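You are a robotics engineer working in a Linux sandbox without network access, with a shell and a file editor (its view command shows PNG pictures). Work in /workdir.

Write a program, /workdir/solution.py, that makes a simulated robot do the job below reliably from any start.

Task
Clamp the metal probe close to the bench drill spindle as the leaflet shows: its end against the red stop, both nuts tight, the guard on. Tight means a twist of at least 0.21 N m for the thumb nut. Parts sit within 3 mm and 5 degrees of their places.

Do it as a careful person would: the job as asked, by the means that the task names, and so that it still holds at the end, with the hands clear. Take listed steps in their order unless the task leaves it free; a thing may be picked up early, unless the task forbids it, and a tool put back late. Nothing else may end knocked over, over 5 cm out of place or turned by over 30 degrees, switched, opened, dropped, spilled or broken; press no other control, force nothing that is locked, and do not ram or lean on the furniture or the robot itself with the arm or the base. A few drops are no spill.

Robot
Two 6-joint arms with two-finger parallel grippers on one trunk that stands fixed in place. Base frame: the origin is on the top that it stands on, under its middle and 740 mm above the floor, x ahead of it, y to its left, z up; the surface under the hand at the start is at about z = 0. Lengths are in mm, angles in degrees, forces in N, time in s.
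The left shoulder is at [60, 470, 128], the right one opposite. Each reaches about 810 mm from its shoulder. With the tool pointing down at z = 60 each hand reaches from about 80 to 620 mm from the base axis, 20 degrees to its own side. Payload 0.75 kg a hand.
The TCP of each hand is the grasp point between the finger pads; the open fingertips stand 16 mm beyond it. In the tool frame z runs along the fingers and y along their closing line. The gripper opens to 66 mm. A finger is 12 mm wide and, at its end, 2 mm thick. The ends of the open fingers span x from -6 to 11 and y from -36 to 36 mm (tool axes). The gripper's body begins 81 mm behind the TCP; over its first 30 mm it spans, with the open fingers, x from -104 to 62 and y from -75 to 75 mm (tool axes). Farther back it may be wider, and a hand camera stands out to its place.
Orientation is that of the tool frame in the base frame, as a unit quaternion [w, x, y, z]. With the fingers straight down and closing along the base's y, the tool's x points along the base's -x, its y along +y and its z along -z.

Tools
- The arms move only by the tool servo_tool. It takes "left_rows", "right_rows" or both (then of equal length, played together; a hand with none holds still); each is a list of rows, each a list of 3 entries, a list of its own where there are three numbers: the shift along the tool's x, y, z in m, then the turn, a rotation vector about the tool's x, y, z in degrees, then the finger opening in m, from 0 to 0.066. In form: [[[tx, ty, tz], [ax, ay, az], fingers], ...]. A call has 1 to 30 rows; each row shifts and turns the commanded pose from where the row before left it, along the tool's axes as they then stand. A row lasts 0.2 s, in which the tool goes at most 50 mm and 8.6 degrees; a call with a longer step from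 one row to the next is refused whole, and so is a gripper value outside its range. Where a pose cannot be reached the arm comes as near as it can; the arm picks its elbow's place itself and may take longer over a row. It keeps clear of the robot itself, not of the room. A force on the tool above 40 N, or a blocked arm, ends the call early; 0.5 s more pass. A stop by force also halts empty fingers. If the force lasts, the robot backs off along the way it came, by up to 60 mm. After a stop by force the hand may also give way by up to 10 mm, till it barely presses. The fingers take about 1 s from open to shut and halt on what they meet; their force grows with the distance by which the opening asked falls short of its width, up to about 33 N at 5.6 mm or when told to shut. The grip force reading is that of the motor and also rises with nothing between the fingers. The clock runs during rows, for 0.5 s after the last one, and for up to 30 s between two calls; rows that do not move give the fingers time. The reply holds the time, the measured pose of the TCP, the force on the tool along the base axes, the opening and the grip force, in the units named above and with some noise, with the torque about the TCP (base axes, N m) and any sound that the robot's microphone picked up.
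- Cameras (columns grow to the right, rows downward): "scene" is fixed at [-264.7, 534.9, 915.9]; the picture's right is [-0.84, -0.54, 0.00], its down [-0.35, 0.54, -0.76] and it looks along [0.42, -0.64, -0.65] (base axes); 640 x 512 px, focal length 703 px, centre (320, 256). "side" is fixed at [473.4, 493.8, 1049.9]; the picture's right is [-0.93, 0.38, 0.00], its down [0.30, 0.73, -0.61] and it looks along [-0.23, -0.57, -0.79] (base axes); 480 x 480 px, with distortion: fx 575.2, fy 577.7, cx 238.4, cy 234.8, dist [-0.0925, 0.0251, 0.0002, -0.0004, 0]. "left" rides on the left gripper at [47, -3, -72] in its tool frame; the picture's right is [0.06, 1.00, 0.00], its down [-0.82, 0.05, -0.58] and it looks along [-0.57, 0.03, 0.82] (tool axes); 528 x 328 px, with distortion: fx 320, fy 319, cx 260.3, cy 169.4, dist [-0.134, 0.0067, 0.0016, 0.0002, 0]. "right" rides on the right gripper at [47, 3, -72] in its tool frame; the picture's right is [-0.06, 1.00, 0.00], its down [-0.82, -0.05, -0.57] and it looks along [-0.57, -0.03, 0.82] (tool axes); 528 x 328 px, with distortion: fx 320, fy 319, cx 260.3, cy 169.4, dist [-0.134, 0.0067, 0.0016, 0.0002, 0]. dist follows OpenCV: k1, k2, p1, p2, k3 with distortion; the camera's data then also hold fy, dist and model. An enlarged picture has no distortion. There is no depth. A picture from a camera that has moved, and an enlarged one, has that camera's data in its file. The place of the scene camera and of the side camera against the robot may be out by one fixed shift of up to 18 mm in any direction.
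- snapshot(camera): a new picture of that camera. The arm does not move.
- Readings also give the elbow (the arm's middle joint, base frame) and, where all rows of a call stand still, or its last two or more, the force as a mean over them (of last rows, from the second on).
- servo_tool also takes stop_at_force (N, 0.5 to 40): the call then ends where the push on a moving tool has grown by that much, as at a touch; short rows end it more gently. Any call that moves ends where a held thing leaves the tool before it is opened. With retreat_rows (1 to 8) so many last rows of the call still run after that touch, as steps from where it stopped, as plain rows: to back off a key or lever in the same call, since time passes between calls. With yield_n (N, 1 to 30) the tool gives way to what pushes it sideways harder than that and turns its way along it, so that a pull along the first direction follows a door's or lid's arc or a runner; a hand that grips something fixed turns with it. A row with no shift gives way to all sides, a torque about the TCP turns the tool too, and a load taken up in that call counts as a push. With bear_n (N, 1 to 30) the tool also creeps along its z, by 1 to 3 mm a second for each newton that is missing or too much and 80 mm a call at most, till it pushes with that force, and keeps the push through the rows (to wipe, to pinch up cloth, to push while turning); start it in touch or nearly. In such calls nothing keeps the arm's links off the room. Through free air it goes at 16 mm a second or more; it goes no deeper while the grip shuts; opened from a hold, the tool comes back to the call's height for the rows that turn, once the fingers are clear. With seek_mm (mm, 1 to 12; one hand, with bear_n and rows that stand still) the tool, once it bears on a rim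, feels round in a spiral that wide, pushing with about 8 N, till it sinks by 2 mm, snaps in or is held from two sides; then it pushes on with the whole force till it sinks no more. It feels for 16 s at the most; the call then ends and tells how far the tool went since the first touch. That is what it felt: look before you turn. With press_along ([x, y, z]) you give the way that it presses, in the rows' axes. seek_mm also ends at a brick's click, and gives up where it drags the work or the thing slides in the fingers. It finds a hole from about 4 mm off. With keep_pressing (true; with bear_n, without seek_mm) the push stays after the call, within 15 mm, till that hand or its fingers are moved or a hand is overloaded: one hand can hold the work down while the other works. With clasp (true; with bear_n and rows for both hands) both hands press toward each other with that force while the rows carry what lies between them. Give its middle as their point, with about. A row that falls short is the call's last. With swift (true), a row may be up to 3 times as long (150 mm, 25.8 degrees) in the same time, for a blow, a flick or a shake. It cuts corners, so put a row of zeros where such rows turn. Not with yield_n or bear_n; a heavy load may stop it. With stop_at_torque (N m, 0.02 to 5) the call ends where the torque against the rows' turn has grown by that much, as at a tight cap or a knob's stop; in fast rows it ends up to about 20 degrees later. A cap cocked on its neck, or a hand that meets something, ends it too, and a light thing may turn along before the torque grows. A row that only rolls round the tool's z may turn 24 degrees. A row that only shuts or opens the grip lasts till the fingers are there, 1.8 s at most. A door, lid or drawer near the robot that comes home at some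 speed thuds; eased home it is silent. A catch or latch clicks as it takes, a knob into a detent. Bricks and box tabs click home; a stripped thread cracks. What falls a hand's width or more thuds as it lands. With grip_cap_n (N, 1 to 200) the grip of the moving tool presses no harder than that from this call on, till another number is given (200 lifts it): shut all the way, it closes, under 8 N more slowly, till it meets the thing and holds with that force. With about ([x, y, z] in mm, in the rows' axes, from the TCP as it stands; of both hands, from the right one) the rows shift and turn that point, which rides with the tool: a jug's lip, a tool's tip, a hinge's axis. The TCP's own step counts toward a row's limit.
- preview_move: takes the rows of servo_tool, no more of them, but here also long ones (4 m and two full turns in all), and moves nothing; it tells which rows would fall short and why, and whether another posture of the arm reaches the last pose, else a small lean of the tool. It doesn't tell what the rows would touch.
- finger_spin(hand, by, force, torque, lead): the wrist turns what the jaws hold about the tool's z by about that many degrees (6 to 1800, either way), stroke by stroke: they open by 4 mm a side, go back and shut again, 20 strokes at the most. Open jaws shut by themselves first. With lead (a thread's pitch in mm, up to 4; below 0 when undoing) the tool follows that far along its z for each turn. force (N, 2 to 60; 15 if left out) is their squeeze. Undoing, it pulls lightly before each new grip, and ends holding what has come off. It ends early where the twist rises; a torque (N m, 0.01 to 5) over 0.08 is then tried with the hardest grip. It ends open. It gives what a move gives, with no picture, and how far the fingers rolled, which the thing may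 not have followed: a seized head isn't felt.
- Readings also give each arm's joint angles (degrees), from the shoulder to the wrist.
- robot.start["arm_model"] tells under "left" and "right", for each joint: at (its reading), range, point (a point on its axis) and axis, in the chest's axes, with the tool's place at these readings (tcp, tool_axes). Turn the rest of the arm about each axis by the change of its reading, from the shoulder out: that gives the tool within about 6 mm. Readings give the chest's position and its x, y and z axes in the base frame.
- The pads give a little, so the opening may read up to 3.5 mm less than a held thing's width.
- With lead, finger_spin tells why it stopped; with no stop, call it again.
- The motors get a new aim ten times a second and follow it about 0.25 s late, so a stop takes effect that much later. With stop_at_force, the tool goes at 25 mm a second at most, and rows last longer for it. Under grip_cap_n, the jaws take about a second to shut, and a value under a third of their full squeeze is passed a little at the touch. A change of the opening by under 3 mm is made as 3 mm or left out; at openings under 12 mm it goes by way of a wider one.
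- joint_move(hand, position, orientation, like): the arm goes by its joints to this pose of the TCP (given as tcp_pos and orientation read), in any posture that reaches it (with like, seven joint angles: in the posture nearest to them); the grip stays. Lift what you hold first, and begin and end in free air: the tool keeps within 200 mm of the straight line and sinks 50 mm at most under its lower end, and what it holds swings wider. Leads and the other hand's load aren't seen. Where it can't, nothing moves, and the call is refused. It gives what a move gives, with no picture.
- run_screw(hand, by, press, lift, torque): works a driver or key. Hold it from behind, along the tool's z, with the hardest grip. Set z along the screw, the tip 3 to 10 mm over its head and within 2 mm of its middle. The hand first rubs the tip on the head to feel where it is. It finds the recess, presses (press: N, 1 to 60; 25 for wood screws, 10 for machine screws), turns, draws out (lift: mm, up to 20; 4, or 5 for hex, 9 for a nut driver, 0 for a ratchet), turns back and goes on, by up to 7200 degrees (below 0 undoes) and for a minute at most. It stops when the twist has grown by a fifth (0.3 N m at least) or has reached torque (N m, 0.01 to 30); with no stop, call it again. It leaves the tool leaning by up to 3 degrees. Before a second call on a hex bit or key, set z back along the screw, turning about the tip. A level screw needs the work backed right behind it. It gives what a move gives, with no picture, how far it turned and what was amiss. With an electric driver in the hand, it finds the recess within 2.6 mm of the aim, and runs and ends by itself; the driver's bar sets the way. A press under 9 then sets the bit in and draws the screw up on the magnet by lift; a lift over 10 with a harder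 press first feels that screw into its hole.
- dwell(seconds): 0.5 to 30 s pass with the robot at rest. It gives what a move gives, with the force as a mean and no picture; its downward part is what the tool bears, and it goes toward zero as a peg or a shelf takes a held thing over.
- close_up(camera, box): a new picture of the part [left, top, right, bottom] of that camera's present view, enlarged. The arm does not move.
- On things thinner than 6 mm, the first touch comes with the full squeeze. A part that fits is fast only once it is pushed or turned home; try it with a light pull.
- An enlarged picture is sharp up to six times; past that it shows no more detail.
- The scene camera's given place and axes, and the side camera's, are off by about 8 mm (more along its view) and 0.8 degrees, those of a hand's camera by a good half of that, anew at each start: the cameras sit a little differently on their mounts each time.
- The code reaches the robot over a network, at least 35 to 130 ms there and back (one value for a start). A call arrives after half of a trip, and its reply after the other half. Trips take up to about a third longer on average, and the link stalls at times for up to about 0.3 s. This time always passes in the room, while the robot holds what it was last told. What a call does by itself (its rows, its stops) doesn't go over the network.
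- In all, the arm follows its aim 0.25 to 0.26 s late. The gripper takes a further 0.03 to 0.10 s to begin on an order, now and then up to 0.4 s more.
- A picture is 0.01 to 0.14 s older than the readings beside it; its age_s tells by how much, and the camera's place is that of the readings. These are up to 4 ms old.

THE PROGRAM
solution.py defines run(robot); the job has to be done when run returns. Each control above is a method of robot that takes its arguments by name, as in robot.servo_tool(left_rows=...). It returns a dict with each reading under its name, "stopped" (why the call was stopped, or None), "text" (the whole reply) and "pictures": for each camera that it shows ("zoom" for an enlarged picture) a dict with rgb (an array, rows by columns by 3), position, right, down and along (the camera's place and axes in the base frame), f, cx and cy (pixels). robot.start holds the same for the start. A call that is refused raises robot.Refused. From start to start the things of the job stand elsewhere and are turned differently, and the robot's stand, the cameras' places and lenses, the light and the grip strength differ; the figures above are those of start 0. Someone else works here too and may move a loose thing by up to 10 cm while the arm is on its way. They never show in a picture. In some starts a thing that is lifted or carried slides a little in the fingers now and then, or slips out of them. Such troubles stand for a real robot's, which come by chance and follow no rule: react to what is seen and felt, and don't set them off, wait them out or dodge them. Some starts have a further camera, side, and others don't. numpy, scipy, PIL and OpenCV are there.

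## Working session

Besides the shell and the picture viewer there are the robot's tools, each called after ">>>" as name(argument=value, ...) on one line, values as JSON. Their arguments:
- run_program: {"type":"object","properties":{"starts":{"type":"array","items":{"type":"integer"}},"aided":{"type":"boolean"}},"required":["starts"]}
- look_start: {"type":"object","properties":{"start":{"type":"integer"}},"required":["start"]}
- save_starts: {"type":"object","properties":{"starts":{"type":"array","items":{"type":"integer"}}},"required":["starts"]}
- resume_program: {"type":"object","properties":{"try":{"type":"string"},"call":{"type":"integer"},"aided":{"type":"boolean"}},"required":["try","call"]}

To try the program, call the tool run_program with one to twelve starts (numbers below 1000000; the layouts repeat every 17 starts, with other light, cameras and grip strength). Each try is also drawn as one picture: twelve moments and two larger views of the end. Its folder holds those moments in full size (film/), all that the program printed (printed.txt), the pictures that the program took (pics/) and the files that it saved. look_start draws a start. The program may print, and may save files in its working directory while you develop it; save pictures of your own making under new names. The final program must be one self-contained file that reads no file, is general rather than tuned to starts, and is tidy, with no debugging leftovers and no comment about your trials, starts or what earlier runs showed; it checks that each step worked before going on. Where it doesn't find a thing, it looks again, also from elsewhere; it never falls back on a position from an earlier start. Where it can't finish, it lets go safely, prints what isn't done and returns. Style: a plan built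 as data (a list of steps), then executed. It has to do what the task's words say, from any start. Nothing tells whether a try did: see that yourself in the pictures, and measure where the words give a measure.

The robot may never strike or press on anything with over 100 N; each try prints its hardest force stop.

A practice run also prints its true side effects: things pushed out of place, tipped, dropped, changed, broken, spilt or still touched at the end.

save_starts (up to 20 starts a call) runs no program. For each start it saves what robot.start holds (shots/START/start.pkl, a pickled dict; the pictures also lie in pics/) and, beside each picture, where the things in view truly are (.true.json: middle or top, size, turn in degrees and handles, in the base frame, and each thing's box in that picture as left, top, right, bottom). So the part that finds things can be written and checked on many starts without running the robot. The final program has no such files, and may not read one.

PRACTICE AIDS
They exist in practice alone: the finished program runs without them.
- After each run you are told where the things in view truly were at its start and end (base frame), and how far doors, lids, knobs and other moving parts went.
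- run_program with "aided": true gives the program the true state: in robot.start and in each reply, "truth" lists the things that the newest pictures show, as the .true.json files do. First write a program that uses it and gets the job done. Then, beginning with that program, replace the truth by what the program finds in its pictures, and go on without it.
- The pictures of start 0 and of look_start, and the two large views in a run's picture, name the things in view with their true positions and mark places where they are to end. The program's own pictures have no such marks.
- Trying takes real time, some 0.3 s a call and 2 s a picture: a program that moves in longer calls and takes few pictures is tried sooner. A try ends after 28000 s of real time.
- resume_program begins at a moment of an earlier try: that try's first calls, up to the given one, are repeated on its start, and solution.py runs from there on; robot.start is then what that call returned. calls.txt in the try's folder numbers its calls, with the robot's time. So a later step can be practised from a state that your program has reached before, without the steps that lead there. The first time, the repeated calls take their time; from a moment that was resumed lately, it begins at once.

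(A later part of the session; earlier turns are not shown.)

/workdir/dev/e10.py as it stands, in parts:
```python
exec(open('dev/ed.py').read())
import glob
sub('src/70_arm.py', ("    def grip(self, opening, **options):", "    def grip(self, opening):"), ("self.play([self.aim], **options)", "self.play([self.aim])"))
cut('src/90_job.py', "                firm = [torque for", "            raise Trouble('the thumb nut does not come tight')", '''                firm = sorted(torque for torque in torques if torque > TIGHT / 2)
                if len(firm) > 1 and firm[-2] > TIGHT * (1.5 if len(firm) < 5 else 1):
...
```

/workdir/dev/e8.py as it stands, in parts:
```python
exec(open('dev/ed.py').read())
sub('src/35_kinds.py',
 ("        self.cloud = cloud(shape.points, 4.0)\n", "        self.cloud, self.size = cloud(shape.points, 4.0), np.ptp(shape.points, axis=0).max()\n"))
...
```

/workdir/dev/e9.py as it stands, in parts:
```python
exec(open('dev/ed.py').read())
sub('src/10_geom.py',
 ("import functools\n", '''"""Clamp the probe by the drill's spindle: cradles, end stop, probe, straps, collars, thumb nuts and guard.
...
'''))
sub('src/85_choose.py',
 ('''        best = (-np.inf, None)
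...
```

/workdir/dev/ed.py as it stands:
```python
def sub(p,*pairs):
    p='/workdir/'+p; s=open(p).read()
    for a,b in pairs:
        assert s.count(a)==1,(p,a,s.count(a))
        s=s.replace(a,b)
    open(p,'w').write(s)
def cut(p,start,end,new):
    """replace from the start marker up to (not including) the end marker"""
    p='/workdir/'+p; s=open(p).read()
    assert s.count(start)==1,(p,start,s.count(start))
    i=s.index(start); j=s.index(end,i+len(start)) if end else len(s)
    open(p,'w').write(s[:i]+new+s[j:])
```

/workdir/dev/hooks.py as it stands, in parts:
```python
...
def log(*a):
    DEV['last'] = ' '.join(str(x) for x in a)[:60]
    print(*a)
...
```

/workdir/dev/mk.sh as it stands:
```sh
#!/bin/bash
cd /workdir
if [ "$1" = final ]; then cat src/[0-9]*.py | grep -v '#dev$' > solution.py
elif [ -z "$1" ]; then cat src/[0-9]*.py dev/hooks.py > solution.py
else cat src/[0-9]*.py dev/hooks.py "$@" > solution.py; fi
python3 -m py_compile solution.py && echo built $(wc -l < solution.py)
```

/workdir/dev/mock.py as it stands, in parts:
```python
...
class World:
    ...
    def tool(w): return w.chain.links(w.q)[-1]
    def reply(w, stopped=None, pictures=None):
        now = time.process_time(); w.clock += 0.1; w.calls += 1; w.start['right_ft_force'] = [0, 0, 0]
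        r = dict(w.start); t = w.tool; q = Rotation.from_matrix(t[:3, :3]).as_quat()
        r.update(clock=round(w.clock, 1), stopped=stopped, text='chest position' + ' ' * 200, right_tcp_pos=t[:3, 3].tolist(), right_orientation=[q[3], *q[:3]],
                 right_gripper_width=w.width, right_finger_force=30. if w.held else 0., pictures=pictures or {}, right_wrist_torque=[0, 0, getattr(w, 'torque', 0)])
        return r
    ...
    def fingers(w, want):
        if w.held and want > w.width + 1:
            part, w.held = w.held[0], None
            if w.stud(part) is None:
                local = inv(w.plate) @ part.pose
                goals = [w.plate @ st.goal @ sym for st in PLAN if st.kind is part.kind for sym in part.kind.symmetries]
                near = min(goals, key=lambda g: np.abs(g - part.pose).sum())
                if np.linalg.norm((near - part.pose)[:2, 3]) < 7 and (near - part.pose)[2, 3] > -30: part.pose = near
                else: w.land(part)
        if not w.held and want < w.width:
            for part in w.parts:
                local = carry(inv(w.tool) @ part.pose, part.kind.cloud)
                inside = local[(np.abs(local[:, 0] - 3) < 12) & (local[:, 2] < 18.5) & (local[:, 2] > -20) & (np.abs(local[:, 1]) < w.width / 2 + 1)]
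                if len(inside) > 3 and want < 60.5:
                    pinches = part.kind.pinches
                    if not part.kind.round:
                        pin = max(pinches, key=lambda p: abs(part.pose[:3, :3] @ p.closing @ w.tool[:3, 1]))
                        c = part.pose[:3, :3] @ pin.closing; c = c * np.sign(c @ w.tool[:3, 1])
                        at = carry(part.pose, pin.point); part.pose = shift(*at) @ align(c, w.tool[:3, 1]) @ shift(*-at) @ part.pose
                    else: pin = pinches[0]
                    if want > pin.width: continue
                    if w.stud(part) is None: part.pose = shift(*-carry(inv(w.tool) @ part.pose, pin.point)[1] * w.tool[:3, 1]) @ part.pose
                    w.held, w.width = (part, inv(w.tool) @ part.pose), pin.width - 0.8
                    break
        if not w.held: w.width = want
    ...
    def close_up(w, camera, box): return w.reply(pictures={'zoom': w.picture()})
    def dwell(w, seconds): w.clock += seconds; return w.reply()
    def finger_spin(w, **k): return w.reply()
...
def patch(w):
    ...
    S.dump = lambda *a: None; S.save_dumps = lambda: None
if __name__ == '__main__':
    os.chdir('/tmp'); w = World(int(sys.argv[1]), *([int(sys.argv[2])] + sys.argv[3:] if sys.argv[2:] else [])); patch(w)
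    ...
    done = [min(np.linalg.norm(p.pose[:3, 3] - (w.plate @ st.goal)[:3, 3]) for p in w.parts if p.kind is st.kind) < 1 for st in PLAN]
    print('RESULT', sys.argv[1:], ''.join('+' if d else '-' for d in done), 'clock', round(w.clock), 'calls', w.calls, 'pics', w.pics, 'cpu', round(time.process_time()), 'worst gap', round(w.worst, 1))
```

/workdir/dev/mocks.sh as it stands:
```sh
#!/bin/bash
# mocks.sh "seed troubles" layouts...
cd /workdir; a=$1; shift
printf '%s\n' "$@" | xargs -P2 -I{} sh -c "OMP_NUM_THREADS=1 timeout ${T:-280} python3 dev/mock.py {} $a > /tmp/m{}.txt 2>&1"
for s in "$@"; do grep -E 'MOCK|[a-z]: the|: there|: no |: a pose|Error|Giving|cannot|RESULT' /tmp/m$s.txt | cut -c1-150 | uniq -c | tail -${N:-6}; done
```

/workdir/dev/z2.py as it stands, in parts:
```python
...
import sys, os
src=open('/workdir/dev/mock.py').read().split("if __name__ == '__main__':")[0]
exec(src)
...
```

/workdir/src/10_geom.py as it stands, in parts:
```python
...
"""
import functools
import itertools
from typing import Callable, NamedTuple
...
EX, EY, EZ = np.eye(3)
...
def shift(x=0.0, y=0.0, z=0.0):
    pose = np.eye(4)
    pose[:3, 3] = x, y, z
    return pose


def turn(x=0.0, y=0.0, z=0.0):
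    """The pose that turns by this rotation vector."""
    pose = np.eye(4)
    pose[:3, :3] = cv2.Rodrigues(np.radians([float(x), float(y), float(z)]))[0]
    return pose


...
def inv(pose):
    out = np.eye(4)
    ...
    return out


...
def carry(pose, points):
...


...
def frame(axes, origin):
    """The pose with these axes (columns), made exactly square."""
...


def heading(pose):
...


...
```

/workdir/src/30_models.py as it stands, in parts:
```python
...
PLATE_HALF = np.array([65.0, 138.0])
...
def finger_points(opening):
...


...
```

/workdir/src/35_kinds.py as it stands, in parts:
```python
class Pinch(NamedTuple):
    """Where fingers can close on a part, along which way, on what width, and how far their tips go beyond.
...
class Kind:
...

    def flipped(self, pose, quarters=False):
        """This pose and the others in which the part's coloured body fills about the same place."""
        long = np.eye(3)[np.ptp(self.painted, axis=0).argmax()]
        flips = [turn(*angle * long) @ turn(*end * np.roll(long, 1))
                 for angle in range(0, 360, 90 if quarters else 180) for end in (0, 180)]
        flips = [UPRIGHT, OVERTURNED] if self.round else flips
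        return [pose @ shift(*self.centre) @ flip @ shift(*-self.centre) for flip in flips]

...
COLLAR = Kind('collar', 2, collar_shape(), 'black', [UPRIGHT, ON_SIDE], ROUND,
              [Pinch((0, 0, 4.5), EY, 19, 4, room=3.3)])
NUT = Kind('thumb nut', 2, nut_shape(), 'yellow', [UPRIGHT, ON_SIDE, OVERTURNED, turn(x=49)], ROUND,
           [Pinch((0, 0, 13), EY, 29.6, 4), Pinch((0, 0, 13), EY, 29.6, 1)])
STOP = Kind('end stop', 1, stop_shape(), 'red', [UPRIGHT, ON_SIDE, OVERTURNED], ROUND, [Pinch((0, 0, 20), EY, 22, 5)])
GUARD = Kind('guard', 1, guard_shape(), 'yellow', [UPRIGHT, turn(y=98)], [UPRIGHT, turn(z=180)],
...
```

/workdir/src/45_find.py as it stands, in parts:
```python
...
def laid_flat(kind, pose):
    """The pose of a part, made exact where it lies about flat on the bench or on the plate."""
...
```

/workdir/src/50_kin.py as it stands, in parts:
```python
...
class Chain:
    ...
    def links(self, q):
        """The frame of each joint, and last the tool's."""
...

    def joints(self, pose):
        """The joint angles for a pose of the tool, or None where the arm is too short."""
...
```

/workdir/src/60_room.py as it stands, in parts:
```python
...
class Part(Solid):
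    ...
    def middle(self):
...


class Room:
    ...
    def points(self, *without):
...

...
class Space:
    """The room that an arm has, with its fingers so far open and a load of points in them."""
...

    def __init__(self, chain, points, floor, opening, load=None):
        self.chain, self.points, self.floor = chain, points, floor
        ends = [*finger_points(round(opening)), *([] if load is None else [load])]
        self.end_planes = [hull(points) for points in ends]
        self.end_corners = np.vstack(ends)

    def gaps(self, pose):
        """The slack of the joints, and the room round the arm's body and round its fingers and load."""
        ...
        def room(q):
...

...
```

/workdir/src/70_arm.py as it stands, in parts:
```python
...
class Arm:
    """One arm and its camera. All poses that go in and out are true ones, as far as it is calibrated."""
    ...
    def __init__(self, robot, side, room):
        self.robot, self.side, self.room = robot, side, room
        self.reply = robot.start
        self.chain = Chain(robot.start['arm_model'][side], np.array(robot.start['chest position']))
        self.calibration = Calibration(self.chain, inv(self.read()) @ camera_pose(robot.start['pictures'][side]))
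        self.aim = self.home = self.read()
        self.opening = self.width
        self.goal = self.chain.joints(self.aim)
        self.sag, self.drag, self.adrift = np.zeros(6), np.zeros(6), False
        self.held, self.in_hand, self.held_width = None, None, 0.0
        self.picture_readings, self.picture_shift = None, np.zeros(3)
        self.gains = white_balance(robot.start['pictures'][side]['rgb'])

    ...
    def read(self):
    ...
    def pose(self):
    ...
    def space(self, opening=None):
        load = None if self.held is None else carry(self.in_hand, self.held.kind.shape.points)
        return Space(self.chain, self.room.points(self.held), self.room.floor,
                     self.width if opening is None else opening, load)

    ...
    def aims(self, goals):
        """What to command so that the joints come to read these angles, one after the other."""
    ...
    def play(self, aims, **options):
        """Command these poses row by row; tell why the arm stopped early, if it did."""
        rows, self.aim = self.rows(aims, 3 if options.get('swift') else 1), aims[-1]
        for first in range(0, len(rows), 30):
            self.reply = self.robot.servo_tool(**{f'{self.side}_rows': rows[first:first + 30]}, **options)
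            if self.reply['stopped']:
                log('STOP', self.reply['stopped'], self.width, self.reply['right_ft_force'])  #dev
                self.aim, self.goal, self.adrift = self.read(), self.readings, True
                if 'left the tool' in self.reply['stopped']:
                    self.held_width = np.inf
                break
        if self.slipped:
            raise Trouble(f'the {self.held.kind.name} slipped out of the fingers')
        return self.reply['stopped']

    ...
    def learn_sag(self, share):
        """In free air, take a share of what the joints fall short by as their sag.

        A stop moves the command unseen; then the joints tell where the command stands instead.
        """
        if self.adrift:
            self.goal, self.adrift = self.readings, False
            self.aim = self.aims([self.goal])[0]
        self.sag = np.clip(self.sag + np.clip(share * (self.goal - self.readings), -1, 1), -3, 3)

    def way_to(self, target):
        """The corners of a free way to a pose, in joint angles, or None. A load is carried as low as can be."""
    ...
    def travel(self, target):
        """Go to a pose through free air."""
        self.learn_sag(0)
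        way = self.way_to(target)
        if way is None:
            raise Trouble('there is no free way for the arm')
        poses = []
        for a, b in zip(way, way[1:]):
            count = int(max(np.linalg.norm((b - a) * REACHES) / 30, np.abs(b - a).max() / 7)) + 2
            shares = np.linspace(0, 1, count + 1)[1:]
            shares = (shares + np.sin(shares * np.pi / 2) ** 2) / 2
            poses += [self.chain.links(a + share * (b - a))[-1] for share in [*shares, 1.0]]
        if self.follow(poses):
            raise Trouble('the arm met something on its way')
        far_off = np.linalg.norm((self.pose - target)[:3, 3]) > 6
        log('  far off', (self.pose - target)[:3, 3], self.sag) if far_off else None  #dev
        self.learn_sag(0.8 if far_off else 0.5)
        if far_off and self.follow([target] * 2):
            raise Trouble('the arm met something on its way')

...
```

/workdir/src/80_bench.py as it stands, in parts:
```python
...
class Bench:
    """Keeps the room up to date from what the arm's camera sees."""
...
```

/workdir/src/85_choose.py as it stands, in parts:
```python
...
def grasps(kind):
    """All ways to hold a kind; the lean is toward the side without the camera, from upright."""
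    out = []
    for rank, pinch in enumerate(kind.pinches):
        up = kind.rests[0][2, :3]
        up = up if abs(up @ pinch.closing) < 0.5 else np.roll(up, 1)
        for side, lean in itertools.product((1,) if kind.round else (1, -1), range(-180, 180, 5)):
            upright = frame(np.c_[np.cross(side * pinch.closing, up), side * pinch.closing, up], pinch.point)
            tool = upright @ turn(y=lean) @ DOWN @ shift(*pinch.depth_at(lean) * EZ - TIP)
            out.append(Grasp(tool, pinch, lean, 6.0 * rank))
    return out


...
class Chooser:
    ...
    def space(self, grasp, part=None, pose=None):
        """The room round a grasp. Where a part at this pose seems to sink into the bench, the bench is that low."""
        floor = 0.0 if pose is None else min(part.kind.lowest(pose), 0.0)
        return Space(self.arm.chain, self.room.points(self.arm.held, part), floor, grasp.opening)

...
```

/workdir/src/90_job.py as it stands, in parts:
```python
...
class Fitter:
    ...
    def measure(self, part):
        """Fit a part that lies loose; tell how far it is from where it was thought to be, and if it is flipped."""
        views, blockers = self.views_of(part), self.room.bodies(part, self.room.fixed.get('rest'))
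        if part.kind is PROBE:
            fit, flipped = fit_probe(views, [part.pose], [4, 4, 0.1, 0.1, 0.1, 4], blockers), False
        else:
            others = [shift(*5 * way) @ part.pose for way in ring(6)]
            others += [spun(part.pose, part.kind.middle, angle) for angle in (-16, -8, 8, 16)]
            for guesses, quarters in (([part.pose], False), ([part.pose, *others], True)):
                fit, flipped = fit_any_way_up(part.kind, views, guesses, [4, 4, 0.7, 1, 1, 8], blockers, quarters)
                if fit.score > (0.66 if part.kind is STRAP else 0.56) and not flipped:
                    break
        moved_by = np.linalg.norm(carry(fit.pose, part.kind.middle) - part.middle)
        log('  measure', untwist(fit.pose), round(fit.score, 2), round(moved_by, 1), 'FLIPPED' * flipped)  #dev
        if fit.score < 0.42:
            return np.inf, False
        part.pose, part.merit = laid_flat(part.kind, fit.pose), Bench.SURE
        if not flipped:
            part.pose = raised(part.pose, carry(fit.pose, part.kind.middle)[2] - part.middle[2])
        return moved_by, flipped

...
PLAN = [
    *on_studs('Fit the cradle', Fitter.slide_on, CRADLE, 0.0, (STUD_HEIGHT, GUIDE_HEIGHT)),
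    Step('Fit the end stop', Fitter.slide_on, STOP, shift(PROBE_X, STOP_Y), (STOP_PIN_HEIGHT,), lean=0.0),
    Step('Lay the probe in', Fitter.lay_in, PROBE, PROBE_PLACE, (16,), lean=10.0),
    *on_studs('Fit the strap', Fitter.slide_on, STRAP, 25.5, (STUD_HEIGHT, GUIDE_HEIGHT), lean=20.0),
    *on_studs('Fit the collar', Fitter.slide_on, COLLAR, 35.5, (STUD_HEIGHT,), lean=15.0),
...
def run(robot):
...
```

```bash
cd /workdir; python3 - <<'EOF'
exec(open('dev/ed.py').read())
sub('src/10_geom.py', ("import functools\n", "import contextlib\nimport functools\n"))
sub('src/35_kinds.py',
 ("[Pinch((0, 0, 4.5), EY, 19, 4, room=3.3)])", "[Pinch((0, 0, 4.5), EY, 19, 4, room=3.3), Pinch((0, 0, 4.5), EZ, 9, 4)])"),
 ("[Pinch((0, 0, 13), EY, 29.6, 4), Pinch((0, 0, 13), EY, 29.6, 1)])", "[Pinch((0, 0, 13), EY, 29.6, 4), Pinch((0, 0, 13), EY, 29.6, 1), Pinch((0, 0, 9.5), EZ, 19, 5)])"),
 ("ROUND, [Pinch((0, 0, 20), EY, 22, 5)])", "ROUND,\n            [Pinch((0, 0, 20), EY, 22, 5), Pinch((0, 0, 18), EZ, 36, 5)])"),
 ('''    def flipped(self, pose, quarters=False):''', '''    def unspun(self, pose, other):
        """A pose, with a round part spun about its axis as it is in another."""
        return pose @ turn(z=heading(inv(pose) @ other) * self.round)

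    def flipped(self, pose, quarters=False):'''))
sub('src/85_choose.py',
 ('''        for side, lean in itertools.product((1,) if kind.round else (1, -1), range(-180, 180, 5)):
''', '''        sides, leans = (1, -1), range(-180, 180, 5)
        if kind.round:
            sides, leans = (sides, (0,)) if pinch.closing[2] else ((1,), leans)
        for side, lean in itertools.product(sides, leans):
'''))
sub('src/90_job.py',
 ("part.pose, part.merit = laid_flat(part.kind, fit.pose), Bench.SURE", "part.pose, part.merit = part.kind.unspun(laid_flat(part.kind, fit.pose), part.pose), Bench.SURE"))
sub('src/70_arm.py',
 ("        self.sag, self.drag, self.adrift = np.zeros(6), np.zeros(6), False\n",
  "        self.sag, self.drag, self.halted, self.adrift = np.zeros(6), np.zeros(6), False, False\n"),
 ("self.aim, self.goal, self.adrift = self.read(), self.readings, True", "self.aim, self.goal, self.halted, self.adrift = self.read(), self.readings, True, True"),
 ('''        if self.adrift:
            self.goal, self.adrift = self.readings, False
            self.aim = self.aims([self.goal])[0]
        self.sag = np.clip(self.sag + np.clip(share * (self.goal - self.readings), -1, 1), -3, 3)
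''', '''        if self.halted:
            self.goal, self.halted = self.readings, False
            self.aim = self.aims([self.goal])[0]
        self.sag = np.clip(self.sag + np.clip(share * (self.goal - self.readings), -1, 1), -3, 3)
        self.adrift |= np.abs(self.sag).max() > 1.6

    def command_afresh(self):
        """Once the command is no longer known exactly, and there is room, set it to where the tool stands."""
        self.learn_sag(0)
        if self.adrift and np.all(self.space().gaps(self.pose) > (4, 22, 8)):
            sag = np.clip(self.sag, -0.6, 0.6)
            aim = self.chain.links(self.readings + sag + self.drag * self.FRICTION)[-1]
            *vector, w = Rotation.from_matrix(aim[:3, :3]).as_quat().tolist()
            with contextlib.suppress(self.robot.Refused):
                goal, like = self.readings, list(self.reply[f'{self.side}_joint angles'])
                self.reply = self.robot.joint_move(
                    hand=self.side, position=aim[:3, 3].tolist(), orientation=[w, *vector], like=like)
                log('  afresh', self.sag, self.readings - goal, self.reply['stopped'])  #dev
                self.aim, self.goal, self.sag, self.adrift = aim, goal, sag, False
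'''),
 ('''        self.learn_sag(0)
        way = self.way_to(target)''', '''        self.command_afresh()
        way = self.way_to(target)'''))
sub('dev/mock.py', ("    def dwell(w, seconds)", '''    def joint_move(w, hand, position, orientation, like):
        w.aim = frame(Rotation.from_quat([*orientation[1:], orientation[0]]).as_matrix(), position); q = w.chain.joints(w.aim)
        w.q = np.clip(w.q, q - Arm.FRICTION, q + Arm.FRICTION); w.clock += 0.8; return w.reply()
    def dwell(w, seconds)'''),
 ("else: pin = pinches[0]", "else: pin = pinches[-1] if abs(part.pose[:3, 2] @ w.tool[:3, 1]) > 0.8 else pinches[0]"))
EOF
dev/mk.sh
cat > dev/z3.py <<'EOF'
# mock with round parts lying against the plate: z3.py LAYOUT seed
import sys, os
src=open('/workdir/dev/mock.py').read().split("if __name__ == '__main__':")[0]
exec(src)
os.chdir('/tmp'); w=World(int(sys.argv[1]),int(sys.argv[2])); patch(w)
for p in w.parts:
    if p.kind in (STOP,NUT,COLLAR):
        r={STOP:11,NUT:14.8,COLLAR:9.5}[p.kind]
        for _ in range(200):
            side=w.rng.integers(3); u=w.rng.uniform(-1,1)
            at,yaw=[((-PLATE_HALF[0]-r-1,u*PLATE_HALF[1]*.9),0),((PLATE_HALF[0]+r+1,u*PLATE_HALF[1]*.9),0),((u*PLATE_HALF[0]*.8,-PLATE_HALF[1]-r-1),90)][side]
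            m=carry(w.plate,(*at,-16)); pose=shift(*m)@turn(z=yaw+180*w.rng.integers(2))@p.kind.rests[1]@shift(*-p.kind.middle*[0,0,1])
            others=np.vstack([carry(o.pose,o.points) for o in [*w.parts,w.fixed['rest']] if o is not p])
            if cKDTree(others).query(carry(pose,p.points))[0].min()>15: break
        p.pose=pose; print('MOCK: lies',p.kind.name,p.middle.round(),p.pose[:3,2].round(1))
S.run(w)
done = [min(np.linalg.norm(p.pose[:3, 3] - (w.plate @ st.goal)[:3, 3]) for p in w.parts if p.kind is st.kind) < 1 for st in PLAN]
print('RESULT', sys.argv[1:], ''.join('+' if d else '-' for d in done), 'clock', round(w.clock), 'calls', w.calls, 'pics', w.pics, 'cpu', round(time.process_time()), 'worst gap', round(w.worst, 1))
EOF
printf '%s\n' 0 3 5 8 | xargs -P2 -I{} sh -c "OMP_NUM_THREADS=1 timeout 280 python3 dev/z3.py {} 1 > /tmp/m{}.txt 2>&1"; for s in 0 3 5 8; do grep -E 'MOCK|[a-z]: the|: there|: no |: a pose|Error|Giving|cannot|RESULT|detour|afresh' /tmp/m$s.txt | cut -c1-150 | uniq -c | tail -22; done
```

```text
built 2573
      1 MOCK: lies collar [ 406. -100.    9.] [0. 1. 0.]
      1 MOCK: lies collar [ 254. -101.    9.] [ 0. -1.  0.]
      1 MOCK: lies end stop [ 253. -231.   11.] [ 0. -1.  0.]
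      1 MOCK: lies thumb nut [ 411. -329.   14.] [0. 1. 0.]
      1 MOCK: lies thumb nut [ 334. -366.   14.] [-1.  0.  0.]
      1 detour [ 253.   -231.05   10.63] (0, 6.0, 0.0, 0.0) 0 [ 120.   -102.     10.63   90.      0.      0.  ]
      1 detour [ 225.13 -424.03    5.04] (20, 0.0, 0, 0.0) 20 [ 381.18 -442.05    1.04    0.99    1.72  -59.99]
      1 detour [ 144.12 -351.06    5.04] (30, 6.0, 0.0, 0.0) 30 [ 382.37 -440.      1.04    0.      1.9     0.  ]
      1 detour [ 254.5  -100.56    9.18] (0, 6.0, 0.0, 0.0) 0 [ 120.   -135.5     9.18   90.      0.      0.  ]
     10 Fit the collar by the end stop: there is no way to hold the collar
      1 Giving up: there is no way to hold the collar
      1 RESULT ['0', '1'] +++++++---+--- clock 486 calls 409 pics 187 cpu 107 worst gap 3.4
      1 MOCK: lies collar [ 406. -100.    9.] [0. 1. 0.]
      1 MOCK: lies collar [ 254. -101.    9.] [ 0. -1.  0.]
      1 MOCK: lies end stop [ 407. -329.   11.] [0. 1. 0.]
      1 MOCK: lies thumb nut [ 334. -366.   14.] [-1.  0.  0.]
      1 MOCK: lies thumb nut [ 411. -143.   14.] [0. 1. 0.]
      1 detour [ 407.   -329.35   10.63] (0, 6.0, 0.0, 0.0) 0 [ 380.   -402.     10.63   90.      0.      0.  ]
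      1 detour [ 254.5  -100.56    9.18] (0, 6.0, 0.0, 0.0) 0 [ 120.   -135.5     9.18   90.      0.      0.  ]
     10 Fit the collar by the end stop: there is no way to hold the collar
      1 Giving up: there is no way to hold the collar
      1 RESULT ['3', '1'] +++++++---+--- clock 606 calls 388 pics 174 cpu 116 worst gap 3.3
      1 MOCK: lies collar [ 406. -100.    9.] [0. 1. 0.]
      1 MOCK: lies collar [ 254. -101.    9.] [ 0. -1.  0.]
      1 MOCK: lies end stop [ 253. -231.   11.] [ 0. -1.  0.]
      1 MOCK: lies thumb nut [ 411. -329.   14.] [0. 1. 0.]
      1 MOCK: lies thumb nut [ 334. -366.   14.] [-1.  0.  0.]
      1 detour [ 253.   -231.05   10.63] (0, 6.0, 0.0, 0.0) 0 [ 380.   -402.     10.63   90.      0.      0.  ]
      1 detour [ 193.12 -445.05    5.04] (40, 0.0, 0, 0.0) 40 [ 381.18 -442.05    1.04    0.99    1.72  -59.99]
      1 detour [ 254.5  -100.56    9.18] (0, 6.0, 0.0, 0.0) 0 [ 120.   -135.5     9.18   90.      0.      0.  ]
     10 Fit the collar by the end stop: there is no way to hold the collar
      1 Giving up: there is no way to hold the collar
      1 RESULT ['5', '1'] +++++++---+--- clock 427 calls 362 pics 157 cpu 81 worst gap 3.4
      1 MOCK: lies collar [ 406. -100.    9.] [0. 1. 0.]
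      1 MOCK: lies collar [ 254. -101.    9.] [ 0. -1.  0.]
      1 MOCK: lies end stop [ 253. -231.   11.] [ 0. -1.  0.]
      1 MOCK: lies thumb nut [ 411. -329.   14.] [0. 1. 0.]
      1 MOCK: lies thumb nut [ 334. -366.   14.] [-1.  0.  0.]
      1 detour [ 253.   -231.05   10.63] (0, 6.0, 0.0, 0.0) 0 [ 220.   -162.     10.63   90.      0.      0.  ]
      1 detour [ 254.5  -100.56    9.18] (0, 6.0, 0.0, 0.0) 0 [ 220.   -175.5     9.18   90.      0.      0.  ]
     10 Fit the collar by the end stop: there is no way to hold the collar
      1 Giving up: there is no way to hold the collar
      1 RESULT ['8', '1'] +++++++---+--- clock 450 calls 347 pics 171 cpu 85 worst gap 3.7
```

```bash
cd /workdir; sed -i 's/if cKDTree(others).query(carry(pose,p.points))\[0\].min()>15: break/if cKDTree(others).query(carry(pose,p.points))[0].min()>15 and not (side==1 and u>0): break/' dev/z3.py
printf '%s\n' 0 3 5 8 | xargs -P2 -I{} sh -c "OMP_NUM_THREADS=1 timeout 280 python3 dev/z3.py {} 2{} > /tmp/m{}.txt 2>&1"; for s in 0 3 5 8; do grep -E 'MOCK|[a-z]: the|: there|: no |: a pose|Error|Giving|cannot|RESULT|afresh' /tmp/m$s.txt | cut -c1-150 | uniq -c | tail -14; done
```

```text
      1 MOCK: lies collar [ 326. -360.    9.] [ 1. -0.  0.]
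      1 MOCK: lies collar [ 254. -318.    9.] [ 0. -1.  0.]
      1 MOCK: lies end stop [253. -91.  11.] [ 0. -1.  0.]
      1 MOCK: lies thumb nut [ 411. -269.   14.] [0. 1. 0.]
      1 MOCK: lies thumb nut [ 286. -366.   14.] [ 1. -0.  0.]
      1 MOCK: near 0.5 [ 314. -280.   56.]
      2 MOCK: near -1.2 [ 314. -280.   52.]
      2 MOCK: near 0.7 [ 314. -280.   56.]
      1   afresh [ 0.  0. -0. -0.  0. -0.] [-0. -0. -0. -0.  0.  0.] None
      1   afresh [ 0.   -0.03  0.04 -0.   -0.04 -0.  ] [ 0.   -0.03 -0.    0.    0.   -0.  ] None
      1 RESULT ['0', '20'] ++++++++--++++ clock 1088 calls 808 pics 249 cpu 126 worst gap -1.2
      1 MOCK: lies collar [ 254. -177.    9.] [0. 1. 0.]
      1 MOCK: lies collar [ 254. -308.    9.] [ 0. -1.  0.]
      1 MOCK: lies end stop [ 253. -124.   11.] [0. 1. 0.]
      1 MOCK: lies thumb nut [ 411. -282.   14.] [ 0. -1.  0.]
      1 MOCK: lies thumb nut [ 314. -366.   14.] [ 1. -0.  0.]
      1 MOCK: near -0.3 [ 314. -280.   57.]
      2 MOCK: near -1.2 [ 314. -280.   53.]
      2 MOCK: near -0.4 [ 314. -280.   57.]
      1   afresh [-0. -0.  0.  0. -0. -0.] [-0. -0.  0. -0.  0.  0.] None
      1   afresh [ 0.   -0.01  0.02  0.   -0.02 -0.  ] [ 0.   -0.01  0.    0.   -0.   -0.  ] None
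      1 RESULT ['3', '23'] ++++++++--++++ clock 1065 calls 764 pics 233 cpu 119 worst gap -1.2
      1 MOCK: lies collar [ 406. -336.    9.] [ 0. -1.  0.]
      1 MOCK: lies collar [ 254. -245.    9.] [ 0. -1.  0.]
      1 MOCK: lies end stop [ 253. -288.   11.] [ 0. -1.  0.]
      1 MOCK: lies thumb nut [ 249. -141.   14.] [0. 1. 0.]
      1 MOCK: lies thumb nut [ 301. -366.   14.] [ 1. -0.  0.]
      1 MOCK: near 0.5 [ 314. -280.   56.]
      2 MOCK: near -1.2 [ 314. -280.   52.]
      2 MOCK: near 0.7 [ 314. -280.   56.]
      1 MOCK: near 0.8 [ 250. -140.   12.]
      1   afresh [-0.  0. -0.  0.  0.  0.] [-0.  0. -0. -0.  0.  0.] None
      1   afresh [-0.   -0.01  0.02  0.   -0.02 -0.  ] [ 0.   -0.01  0.    0.    0.   -0.  ] None
      1 RESULT ['5', '25'] ++++++++--++++ clock 1039 calls 767 pics 231 cpu 84 worst gap -1.2
      1 MOCK: lies collar [ 281. -360.    9.] [-1.  0.  0.]
      1 MOCK: lies collar [ 254. -254.    9.] [ 0. -1.  0.]
      1 MOCK: lies end stop [ 253. -141.   11.] [0. 1. 0.]
      1 MOCK: lies thumb nut [ 314. -366.   14.] [ 1. -0.  0.]
      1 MOCK: lies thumb nut [249. -91.  14.] [0. 1. 0.]
      1 MOCK: near -0.3 [ 314. -280.   56.]
      2 MOCK: near -1.2 [ 314. -280.   53.]
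      2 MOCK: near -0.5 [ 314. -280.   56.]
      1 MOCK: near 0.8 [250. -91.  11.]
      1   afresh [-0.  0. -0. -0. -0.  0.] [-0. -0. -0. -0.  0.  0.] None
      1   afresh [-0.   -0.03  0.04  0.   -0.04 -0.  ] [-0.   -0.03  0.    0.    0.   -0.  ] None
      2 MOCK: near 1.2 [ 290. -116.   17.]
      1 RESULT ['8', '28'] ++++++++--++++ clock 1038 calls 724 pics 225 cpu 88 worst gap -1.2
```

```bash
cd /workdir; N=4 T=270 dev/mocks.sh "1" 1 2 4 6 7 9 10 11
```

```text
      1 RESULT ['1', '1'] ++++++++--++++ clock 917 calls 690 pics 199 cpu 66 worst gap 1.9
      1 RESULT ['2', '1'] ++++++++--++++ clock 984 calls 764 pics 212 cpu 94 worst gap 2.0
      2 MOCK: near 1.3 [ 290. -116.   17.]
      1 RESULT ['4', '1'] ++++++++--++++ clock 986 calls 726 pics 210 cpu 96 worst gap 1.3
      1 RESULT ['6', '1'] ++++++++--++++ clock 962 calls 714 pics 201 cpu 83 worst gap 1.9
      1 RESULT ['7', '1'] ++++++++--++++ clock 990 calls 746 pics 212 cpu 88 worst gap 2.2
      1 RESULT ['9', '1'] ++++++++--++++ clock 919 calls 677 pics 193 cpu 66 worst gap 2.1
      1 RESULT ['10', '1'] ++++++++--++++ clock 907 calls 652 pics 193 cpu 71 worst gap 1.6
      1 RESULT ['11', '1'] ++++++++--++++ clock 956 calls 724 pics 209 cpu 107 worst gap 1.9
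```

```bash
cd /workdir; sed -n 1,60p src/60_room.py; sed -n 1,30p src/30_models.py; grep -B12 -m1 "MOCK: near" /tmp/m0.txt | cut -c1-160
```

```text
# --------------------------------------------------------------------------- keeping clear


def gap(bodies, pose, points):
    """How far the points keep from the bodies at this pose, at the least."""
    local = np.c_[carry(inv(pose), points), np.ones(len(points))].T
    return min((planes @ local).max(axis=0).min(initial=np.inf) for planes in bodies)


REACHES = np.array([7.0, 7.0, 6.0, 2.5, 3.5, 1.8])  # about how many mm the hand goes for a degree of each joint
BODY_PLANES = [hull(points) for points in HAND_BODY]
BODY_CORNERS = np.vstack(HAND_BODY)
FOREARM_PLANES = {joint: [hull(points) for points in bodies] for joint, bodies in FOREARM.items()}


@functools.lru_cache(None)
def finger_planes(opening):
    return [hull(points) for points in finger_points(opening)]


class Solid:
    """Something that is in the way of the hand and of its camera."""

    def __init__(self, points, bodies, pose):
        self.points, self.bodies, self.pose = points, bodies, pose

    @classmethod
    def of(cls, bodies, pose=np.eye(4), step=10.0):
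        return cls(np.vstack([cloud(points, step) for points in bodies]), [hull(points) for points in bodies], pose)


class Part(Solid):
    def __init__(self, kind, pose, merit=0.0, seen_from=None):
        super().__init__(kind.cloud, kind.shape.bodies, pose)
        self.kind, self.merit, self.seen_from, self.mounted = kind, merit, seen_from, False

    @property
    def middle(self):
        return carry(self.pose, self.kind.middle)


class Room:
    """The fixed things by name and the parts, as far as they are known. No hand goes below the floor."""

    def __init__(self):
        self.fixed, self.parts = {}, []
        self.floor = TALLEST

    def solids(self, without):
        return [solid for solid in [*self.fixed.values(), *self.parts] if solid not in without]

    def points(self, *without):
        return np.vstack([carry(solid.pose, solid.points) for solid in self.solids(without)])

    def bodies(self, *without):
        return [body for solid in self.solids(without) for body in moved(solid.bodies, solid.pose)]


class Space:
    """The room that an arm has, with its fingers so far open and a load of points in them."""
# --------------------------------------------------------------------------- the kit and the hand
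# The plate's frame lies in the middle of its top, with y toward the drill and x toward the column.
# A part's frame lies on its underside, in the axis of the hole that finds its pin first.

PLATE_HALF = np.array([65.0, 138.0])
PLATE_HEIGHT = 16.0
STUD_X, STUD_YS, STUD_HEIGHT = -16.0, (18.0, -68.0), 62.0
THREAD_HEIGHT, PITCH = 52.0, 1.25  # above its thread a stud is plain
GUIDE_X, GUIDE_HEIGHT = -39.0, 44.0
PROBE_X, PROBE_HEIGHT, PROBE_HALF, PROBE_RADIUS = 3.0, 23.2, 90.0, 1.75
STOP_Y, STOP_RADIUS, STOP_PIN_HEIGHT = -109.4, 11.0, 22.0
GUARD_X, GUARD_Y, GUARD_PIN_HEIGHT = -41.0, 96.0, 12.0
SPINDLE, COLUMN = (3.0, 96.0), (47.0, 96.0)
SCREWS = ((54.0, -118.0), (-54.0, -118.0), (-54.0, 111.0))

TALLEST = 270.0  # nothing on the bench reaches higher

# Upright cylinders as (x, y, radius, foot, top).
DRILL = [(*SPINDLE, 10, 19, 29), (*SPINDLE, 9, 29, 88), (*SPINDLE, 23.5, 88, 215), (*SPINDLE, 28.5, 125, 163),
         (*COLUMN, 16, 0, 12), (*COLUMN, 11.5, 0, 200), (*COLUMN, 24, 125, 163), (25, 96, 24, 125, 163),
         (20, 96, 22, 215, 238), (62, 100, 22, 170, 238)]
PINS = ([(STUD_X, y, 3.8, 0, STUD_HEIGHT) for y in STUD_YS] + [(GUIDE_X, y, 3.0, 0, GUIDE_HEIGHT) for y in STUD_YS]
        + [(PROBE_X, STOP_Y, 4.0, 0, STOP_PIN_HEIGHT)]
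        + [(GUARD_X, GUARD_Y + y, 2.5, 0, GUARD_PIN_HEIGHT) for y in (-22, 22)])


def cylinder(x, y, radius, foot, top):
    return np.vstack([[x, y, z] + radius * ring(12) for z in (foot, top)])


  settle 0 [-0.03  0.01 -0.09] 0.02 [-0.    0.02  0.   -0.   -0.   -0.  ]
  measure [ 379.85 -395.4     9.18   61.54  -80.17   80.2 ] 0.8 0.0 
  at grasp [ 0.06  0.03  0.07 -0.01 -0.    0.01] [ 379.82 -400.12    9.32] -0.1
  gripped 18.2 30.0 [ 0.06  0.03  0.07 -0.01 -0.    0.01]
  held [-0.    0.16  0.02  0.    0.   -0.  ] 0.8 width 18.2
  plate [-0.  0.  0.  0.  0. -0.] 0.8 500
  held [-0.01 -0.02  0.03  0.01  0.02 -0.  ] 0.8 width 18.2
  plate [-0.  0.  0.  0.  0. -0.] 0.8 500
  settle 0 [-0.02  0.02 -0.04] 0.01 [ 0.    0.01  0.   -0.   -0.   -0.  ]
  held [-0.01  0.02  0.    0.    0.   -0.  ] 0.8 width 18.2
  plate [-0.  0.  0.  0.  0. -0.] 0.8 500
  down 15.5 15.5 [ 10.9   -0.   -10.95  -0.     0.    -0.01] [0, 0, 0]
MOCK: near 0.5 [ 314. -280.   56.]
```

```bash
cd /workdir; grep -n "Space(" src/*.py; mkdir -p /tmp/before; for s in 1 2 4 6 7 9 10 11; do cp /tmp/m$s.txt /tmp/before/; done; python3 - <<'EOF'
exec(open('dev/ed.py').read())
sub('src/60_room.py',
 ('''with its fingers so far open and a load of points in them."""''', '''with its fingers at each of these openings and a load of points in them."""'''),
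 ("floor, opening, load=None):", "floor, openings, load=None):"),
 ("        ends = [*finger_points(round(opening)), *([] if load is None else [load])]\n",
  "        ends = [finger for opening in openings for finger in finger_points(round(opening))]\n        ends += [] if load is None else [load]\n"))
sub('src/70_arm.py', ("self.width if opening is None else opening, load)", "[self.width if opening is None else opening], load)"))
sub('src/85_choose.py', ("        return Space(self.arm.chain, self.room.points(self.arm.held, part), floor, grasp.opening)",
 "        return Space(self.arm.chain, self.room.points(self.arm.held, part), floor, (grasp.opening, grasp.pinch.width))"))
EOF
dev/mk.sh; N=4 T=270 dev/mocks.sh "1" 1 2 4 6 7 9 10 11; for s in 1 2 4 6 7 9 10 11; do diff <(grep -E "^direct|^detour|stroke" /tmp/before/m$s.txt | cut -c1-100) <(grep -E "^direct|^detour|stroke" /tmp/m$s.txt| cut -c1-100) | head -10; done
```

```text
src/70_arm.py:59:        return Space(self.chain, self.room.points(self.held), self.room.floor,
src/85_choose.py:83:        return Space(self.arm.chain, self.room.points(self.arm.held, part), floor, grasp.opening)
built 2574
      1 RESULT ['1', '1'] ++++++++--++++ clock 917 calls 690 pics 199 cpu 68 worst gap 1.9
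      1 RESULT ['2', '1'] ++++++++--++++ clock 983 calls 751 pics 212 cpu 85 worst gap 2.0
      2 MOCK: near 1.3 [ 290. -116.   17.]
      1 RESULT ['4', '1'] ++++++++--++++ clock 986 calls 726 pics 210 cpu 101 worst gap 1.3
      1 RESULT ['6', '1'] ++++++++--++++ clock 962 calls 712 pics 201 cpu 89 worst gap 1.9
      1 RESULT ['7', '1'] ++++++++--++++ clock 988 calls 730 pics 212 cpu 105 worst gap 2.2
      1 RESULT ['9', '1'] ++++++++--++++ clock 918 calls 668 pics 193 cpu 77 worst gap 2.1
      1 RESULT ['10', '1'] ++++++++--++++ clock 907 calls 652 pics 193 cpu 77 worst gap 1.6
      1 RESULT ['11', '1'] ++++++++--++++ clock 956 calls 723 pics 209 cpu 121 worst gap 1.9
```

```bash
cd /workdir; for d in runs/0{1[4-9],2[0-5]}_start*; do if grep -q -E "slipped out|left the tool" $d/printed.txt; then echo "== $d"; grep -B4 -E "slipped out" $d/printed.txt | cut -c1-170 | head -14; fi; done 2>/dev/null | head -150
```

```text
== runs/014_start17
      #42       #43   measure [123.72 -97.55  -2.41   0.06  -0.44  -3.54] 0.76 0.4
  at grasp [-1.27  0.1  -1.69  0.12 -0.05  0.07] [120.74 -97.31   6.02]
  gripped 27.8 29.8 [-1.56 -0.3  -0.2  -0.12 -0.03  0.13]
STOP stopped in row 7 (right hand): the held thing left the tool; the commanded pose is now the measured one 0.0 [-4.0, -6.3, -2.3]
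Fit the cradle by the end stop: the cradle slipped out of the fingers
--
      #135       #136   measure [ 373.27 -405.28    0.11    0.68    0.09   -0.41] 0.64 0.4
  at grasp [ 0.31 -0.29  0.25 -0.04  0.6  -0.07] [ 372.31 -402.73    9.96]
  gripped 29.0 29.4 [ 0.92  0.01  1.18  0.15  0.43 -0.08]
STOP stopped in row 6 (right hand): the held thing left the tool; the commanded pose is now the measured one 0.0 [0.1, 0.3, -0.4]
Put on the thumb nut by the drill: the thumb nut slipped out of the fingers
== runs/014_start19
      #86       #87   measure [ 132.31 -327.33    1.32    0.96    1.95   26.11] 0.81 1.0
  at grasp [ 0.4   0.58 -0.57  0.01 -0.18  0.1 ] [ 129.45 -328.24    7.06]
  gripped 19.2 33.6 [ 0.49  0.95 -0.   -0.22 -0.01 -0.07]
STOP stopped in row 5 (right hand): the held thing left the tool; the commanded pose is now the measured one 0.0 [-0.4, 0.8, -0.5]
Fit the strap by the end stop: the strap slipped out of the fingers
--
      #116       #117   measure [ 209.69 -453.17    0.09   -0.18    0.01   -0.15] 0.8 0.5
  at grasp [ 0.98  0.06 -1.65 -0.49 -0.36  0.06] [ 209.92 -452.93    6.93]
  gripped 17.1 32.8 [ 0.97  0.68 -1.53 -0.32 -0.36 -0.13]
STOP stopped in row 8 (right hand): the held thing left the tool; the commanded pose is now the measured one 0.0 [1.1, -0.6, 0.4]
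Fit the collar by the end stop: the collar slipped out of the fingers
== runs/014_start21
== runs/014_start27
      #101       #102   measure [ 415.76 -283.32    0.      0.08   -0.57    0.67] 0.59 0.3
  at grasp [-1.46 -0.21 -0.22  0.21 -0.23 -0.04] [ 415.08 -284.68    4.54]
  gripped 17.3 33.3 [-0.88 -0.33 -0.27  0.14 -0.14 -0.05]
STOP stopped in row 12 (right hand): the held thing left the tool; the commanded pose is now the measured one 0.0 [2.7, 1.4, 0.3]
Fit the collar by the end stop: the collar slipped out of the fingers
== runs/014_start33
      #44       #45   measure [160.47  15.98   0.73   0.39   0.19   3.5 ] 0.73 0.3
  at grasp [-1.83  0.43  0.42 -0.19 -0.09  0.06] [157.37  16.24   7.01]
  gripped 27.6 32.8 [-1.64 -0.13  1.75  0.06  0.03 -0.13]
STOP stopped in row 26 (right hand): the held thing left the tool; the commanded pose is now the measured one 0.0 [1.6, 0.6, 1.0]
Fit the cradle by the end stop: the cradle slipped out of the fingers
== runs/015_start102
  gripped 27.9 30.8 [ 1.73 -0.24  0.36  0.15  0.17  0.06]
      #29       #30   held [-0.25  0.28 -0.04 -0.37  0.26 -0.1 ] 0.74 width 27.9
  plate [-0.35 -0.3   0.09  0.04 -0.12 -0.09] 0.85 25
DROPPED cradle [193.92 -51.6  107.52]
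Fit the cradle by the drill: the cradle slipped out of the fingers
--
  plate [-0.44 -0.61  0.38 -0.11 -0.05 -0.  ] 0.74 28
      #90       #91   held [ 0.    0.04  0.03  0.27 -0.07 -0.04] 0.79 width 19.4
  plate [-0.    0.16  0.14 -0.04 -0.06  0.07] 0.82 25
DROPPED strap [ 319.31 -479.63   31.14]
Fit the strap by the drill: the strap slipped out of the fingers
--
  gripped 19.4 31.1 [ 0.72 -0.9  -0.07  0.12 -0.09 -0.23]
      #120       #121   held [-0.83  1.02 -0.09 -0.53  0.52 -1.03] 0.83 width 19.4
== runs/015_start104
  gripped 27.8 33.1 [-2.12  0.24  3.11 -0.37  0.12  0.19]
      #42       #43   held [ 1.91 -0.32  0.12 -0.07  0.23 -0.62] 0.71 width 27.8
  plate [0. 0. 0. 0. 0. 0.] 0.0 0
DROPPED cradle [271.96  37.72  85.17]
Fit the cradle by the end stop: the cradle slipped out of the fingers
--
      #590       #591   slide -0.0
  held [-1.11  0.   -0.01  0.    0.85 -0.01] 0.55 width 2.5
  plate [ 0.32 -0.25  0.19 -0.04 -0.12 -0.04] 0.82 79
DROPPED probe [ 329.39 -210.27   62.75]
Lay the probe in: the probe slipped out of the fingers
--
  gripped 17.8 33.0 [-0.35  0.82  0.36  0.21  0.21 -0.28]
      #630       #631   held [-0.28  0.89  0.97 -0.22 -4.25  0.01] 0.67 width 17.8
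== runs/015_start107
  gripped 27.7 27.9 [-0.35  0.99 -0.33 -0.2   0.04  0.17]
      #44       #45   held [-0.48  1.12  0.02  0.22  0.14 -0.6 ] 0.83 width 27.7
  plate [0. 0. 0. 0. 0. 0.] 0.0 0
DROPPED cradle [  95.48 -194.04  120.02]
Fit the cradle by the end stop: the cradle slipped out of the fingers
--
  gripped 20.5 28.3 [ 0.49  1.82  1.02  0.    0.19 -0.35]
      #75       #76   held [-0.07  1.77 -0.14 -0.13  0.06 -0.  ] 0.79 width 20.5
  plate [-0.    0.35 -0.04 -0.01  0.    0.01] 0.89 1
DROPPED end stop [192.19 -37.13  87.  ]
Fit the end stop: the end stop slipped out of the fingers
--
      #110       #111   slide -0.2
  held [ 0.09 -0.01 -0.19  0.01 -0.28 -0.  ] 0.7 width 2.6
== runs/015_start109
  gripped 20.8 32.7 [-4.86  0.41 -5.68 -0.84  0.14  0.62]
      #53       #54   held [-0.16  0.91  0.1   0.55 -0.02 -0.  ] 0.71 width 20.8
  plate [-0.07  0.34 -0.5  -0.07 -0.13 -0.15] 0.61 23
DROPPED end stop [166.27 -12.61 122.01]
Fit the end stop: the end stop slipped out of the fingers
--
  gripped 60.1 33.1 [-0.64  0.05 -0.99  0.02  0.01  0.14]
      #120       #121   held [-0.1  -0.18  0.03  0.26  0.19 -0.12] 0.67 width 60.1
  plate [0. 0. 0. 0. 0. 0.] 0.0 0
DROPPED strap [ 120.81 -305.23   55.99]
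Fit the strap by the end stop: the strap slipped out of the fingers
--
  plate [0. 0. 0. 0. 0. 0.] 0.0 0
      #206       #207   held [ 0.85  0.21  0.88  1.73 -5.98  0.09] 0.51 width 17.4
== runs/015_start111
  gripped 27.8 32.6 [ 3.26 -1.64 -0.25  0.45  0.28  0.4 ]
      #41       #42   held [ 0.83  1.8   0.31 -0.26 -0.02 -0.27] 0.72 width 27.8
  plate [0. 0. 0. 0. 0. 0.] 0.0 0
DROPPED cradle [291.66 101.91 139.36]
Fit the cradle by the end stop: the cradle slipped out of the fingers
--
  gripped 20.7 33.3 [ 1.91 -1.11  1.52 -0.13  0.52 -0.3 ]
      #80       #81   held [ 0.02 -1.24  0.4   0.04 -0.11 -0.  ] 0.7 width 20.7
  plate [0. 0. 0. 0. 0. 0.] 0.0 0
DROPPED end stop [ 128.2  -224.43   82.05]
Fit the end stop: the end stop slipped out of the fingers
--
      #112       #113   slide 0.1
  held [-0.06 -0.    0.1   0.    0.1  -0.  ] 0.81 width 2.5
== runs/015_start113
  gripped 27.8 27.7 [ 1.1  -0.33  0.96 -0.03  0.32  0.02]
      #23       #24   held [-0.24  0.37  0.33 -0.37  0.65 -0.05] 0.71 width 27.8
  plate [0. 0. 0. 0. 0. 0.] 0.0 0
DROPPED cradle [ 246.25 -195.11  135.79]
Fit the cradle by the drill: the cradle slipped out of the fingers
--
      #44       #45   measure [138.73 -39.07  -1.84   0.32  -0.35 -22.53] 0.75 0.3 
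  at grasp [-1.4   0.39 -0.57 -0.34 -0.23 -0.32] [136.34 -37.62   5.47] 0.2
  gripped 27.8 28.0 [-1.45  0.39 -0.37 -0.35 -0.23 -0.21]
STOP stopped in row 8 (right hand): the held thing left the tool; the commanded pose is now the measured one 0.0 [-1.1, -1.4, -0.9]
Fit the cradle by the end stop: the cradle slipped out of the fingers
--
  gripped 20.6 27.9 [ 1.22  0.04  1.18 -0.33  0.37  0.2 ]
      #67       #68   held [-0.13 -0.03 -0.06  0.11 -0.09 -0.  ] 0.69 width 20.6
== runs/016_start204
  gripped 19.2 33.0 [-0.59  0.5   0.68 -0.07 -0.03  0.03]
      #104       #105   held [-0.15 -0.11 -0.   -0.26 -0.28 -0.05] 0.79 width 19.2
  plate [0. 0. 0. 0. 0. 0.] 0.0 0
STOP stopped in row 6 (right hand): the held thing left the tool; the commanded pose is now the measured one 0.0 [-0.3, -1.5, 1.0]
Fit the strap by the end stop: the strap slipped out of the fingers
== runs/016_start205
  gripped 28.9 21.9 [ 0.16 -1.92  0.83 -0.2  -0.12 -0.11]
      #146       #147   held [ 0.14 -0.18  0.22 -0.1  -0.82 -0.  ] 0.69 width 28.9
  plate [-0.41  0.77 -0.56  0.04 -0.39 -0.02] 0.91 88
STOP stopped in row 5 (right hand): the held thing left the tool; the commanded pose is now the measured one 0.0 [-0.6, -0.1, -1.0]
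Put on the thumb nut by the drill: the thumb nut slipped out of the fingers
== runs/024_start413
Put on the thumb nut by the end stop: the thumb nut slipped out of the fingers
== runs/025_start424
  gripped 28.4 31.8 [ 0.65  0.68  0.85 -0.22  0.2  -0.14]
      #157       #158   held [-0.01  0.06  0.36 -0.37 -0.79 -0.  ] 0.72 width 28.4
  plate [0. 0. 0. 0. 0. 0.] 0.0 0
STOP stopped in row 5 (right hand): the held thing left the tool; the commanded pose is now the measured one 0.0 [-0.5, 0.5, 1.7]
Put on the thumb nut by the end stop: the thumb nut slipped out of the fingers
== runs/025_start427
      #102       #103   measure [ 132.08 -328.02    0.29   -0.21    1.95   26.09] 0.82 0.5 
  at grasp [-0.74  0.6  -0.49 -0.13 -0.23  0.02] [ 129.5  -328.58    3.38] 1.0
```

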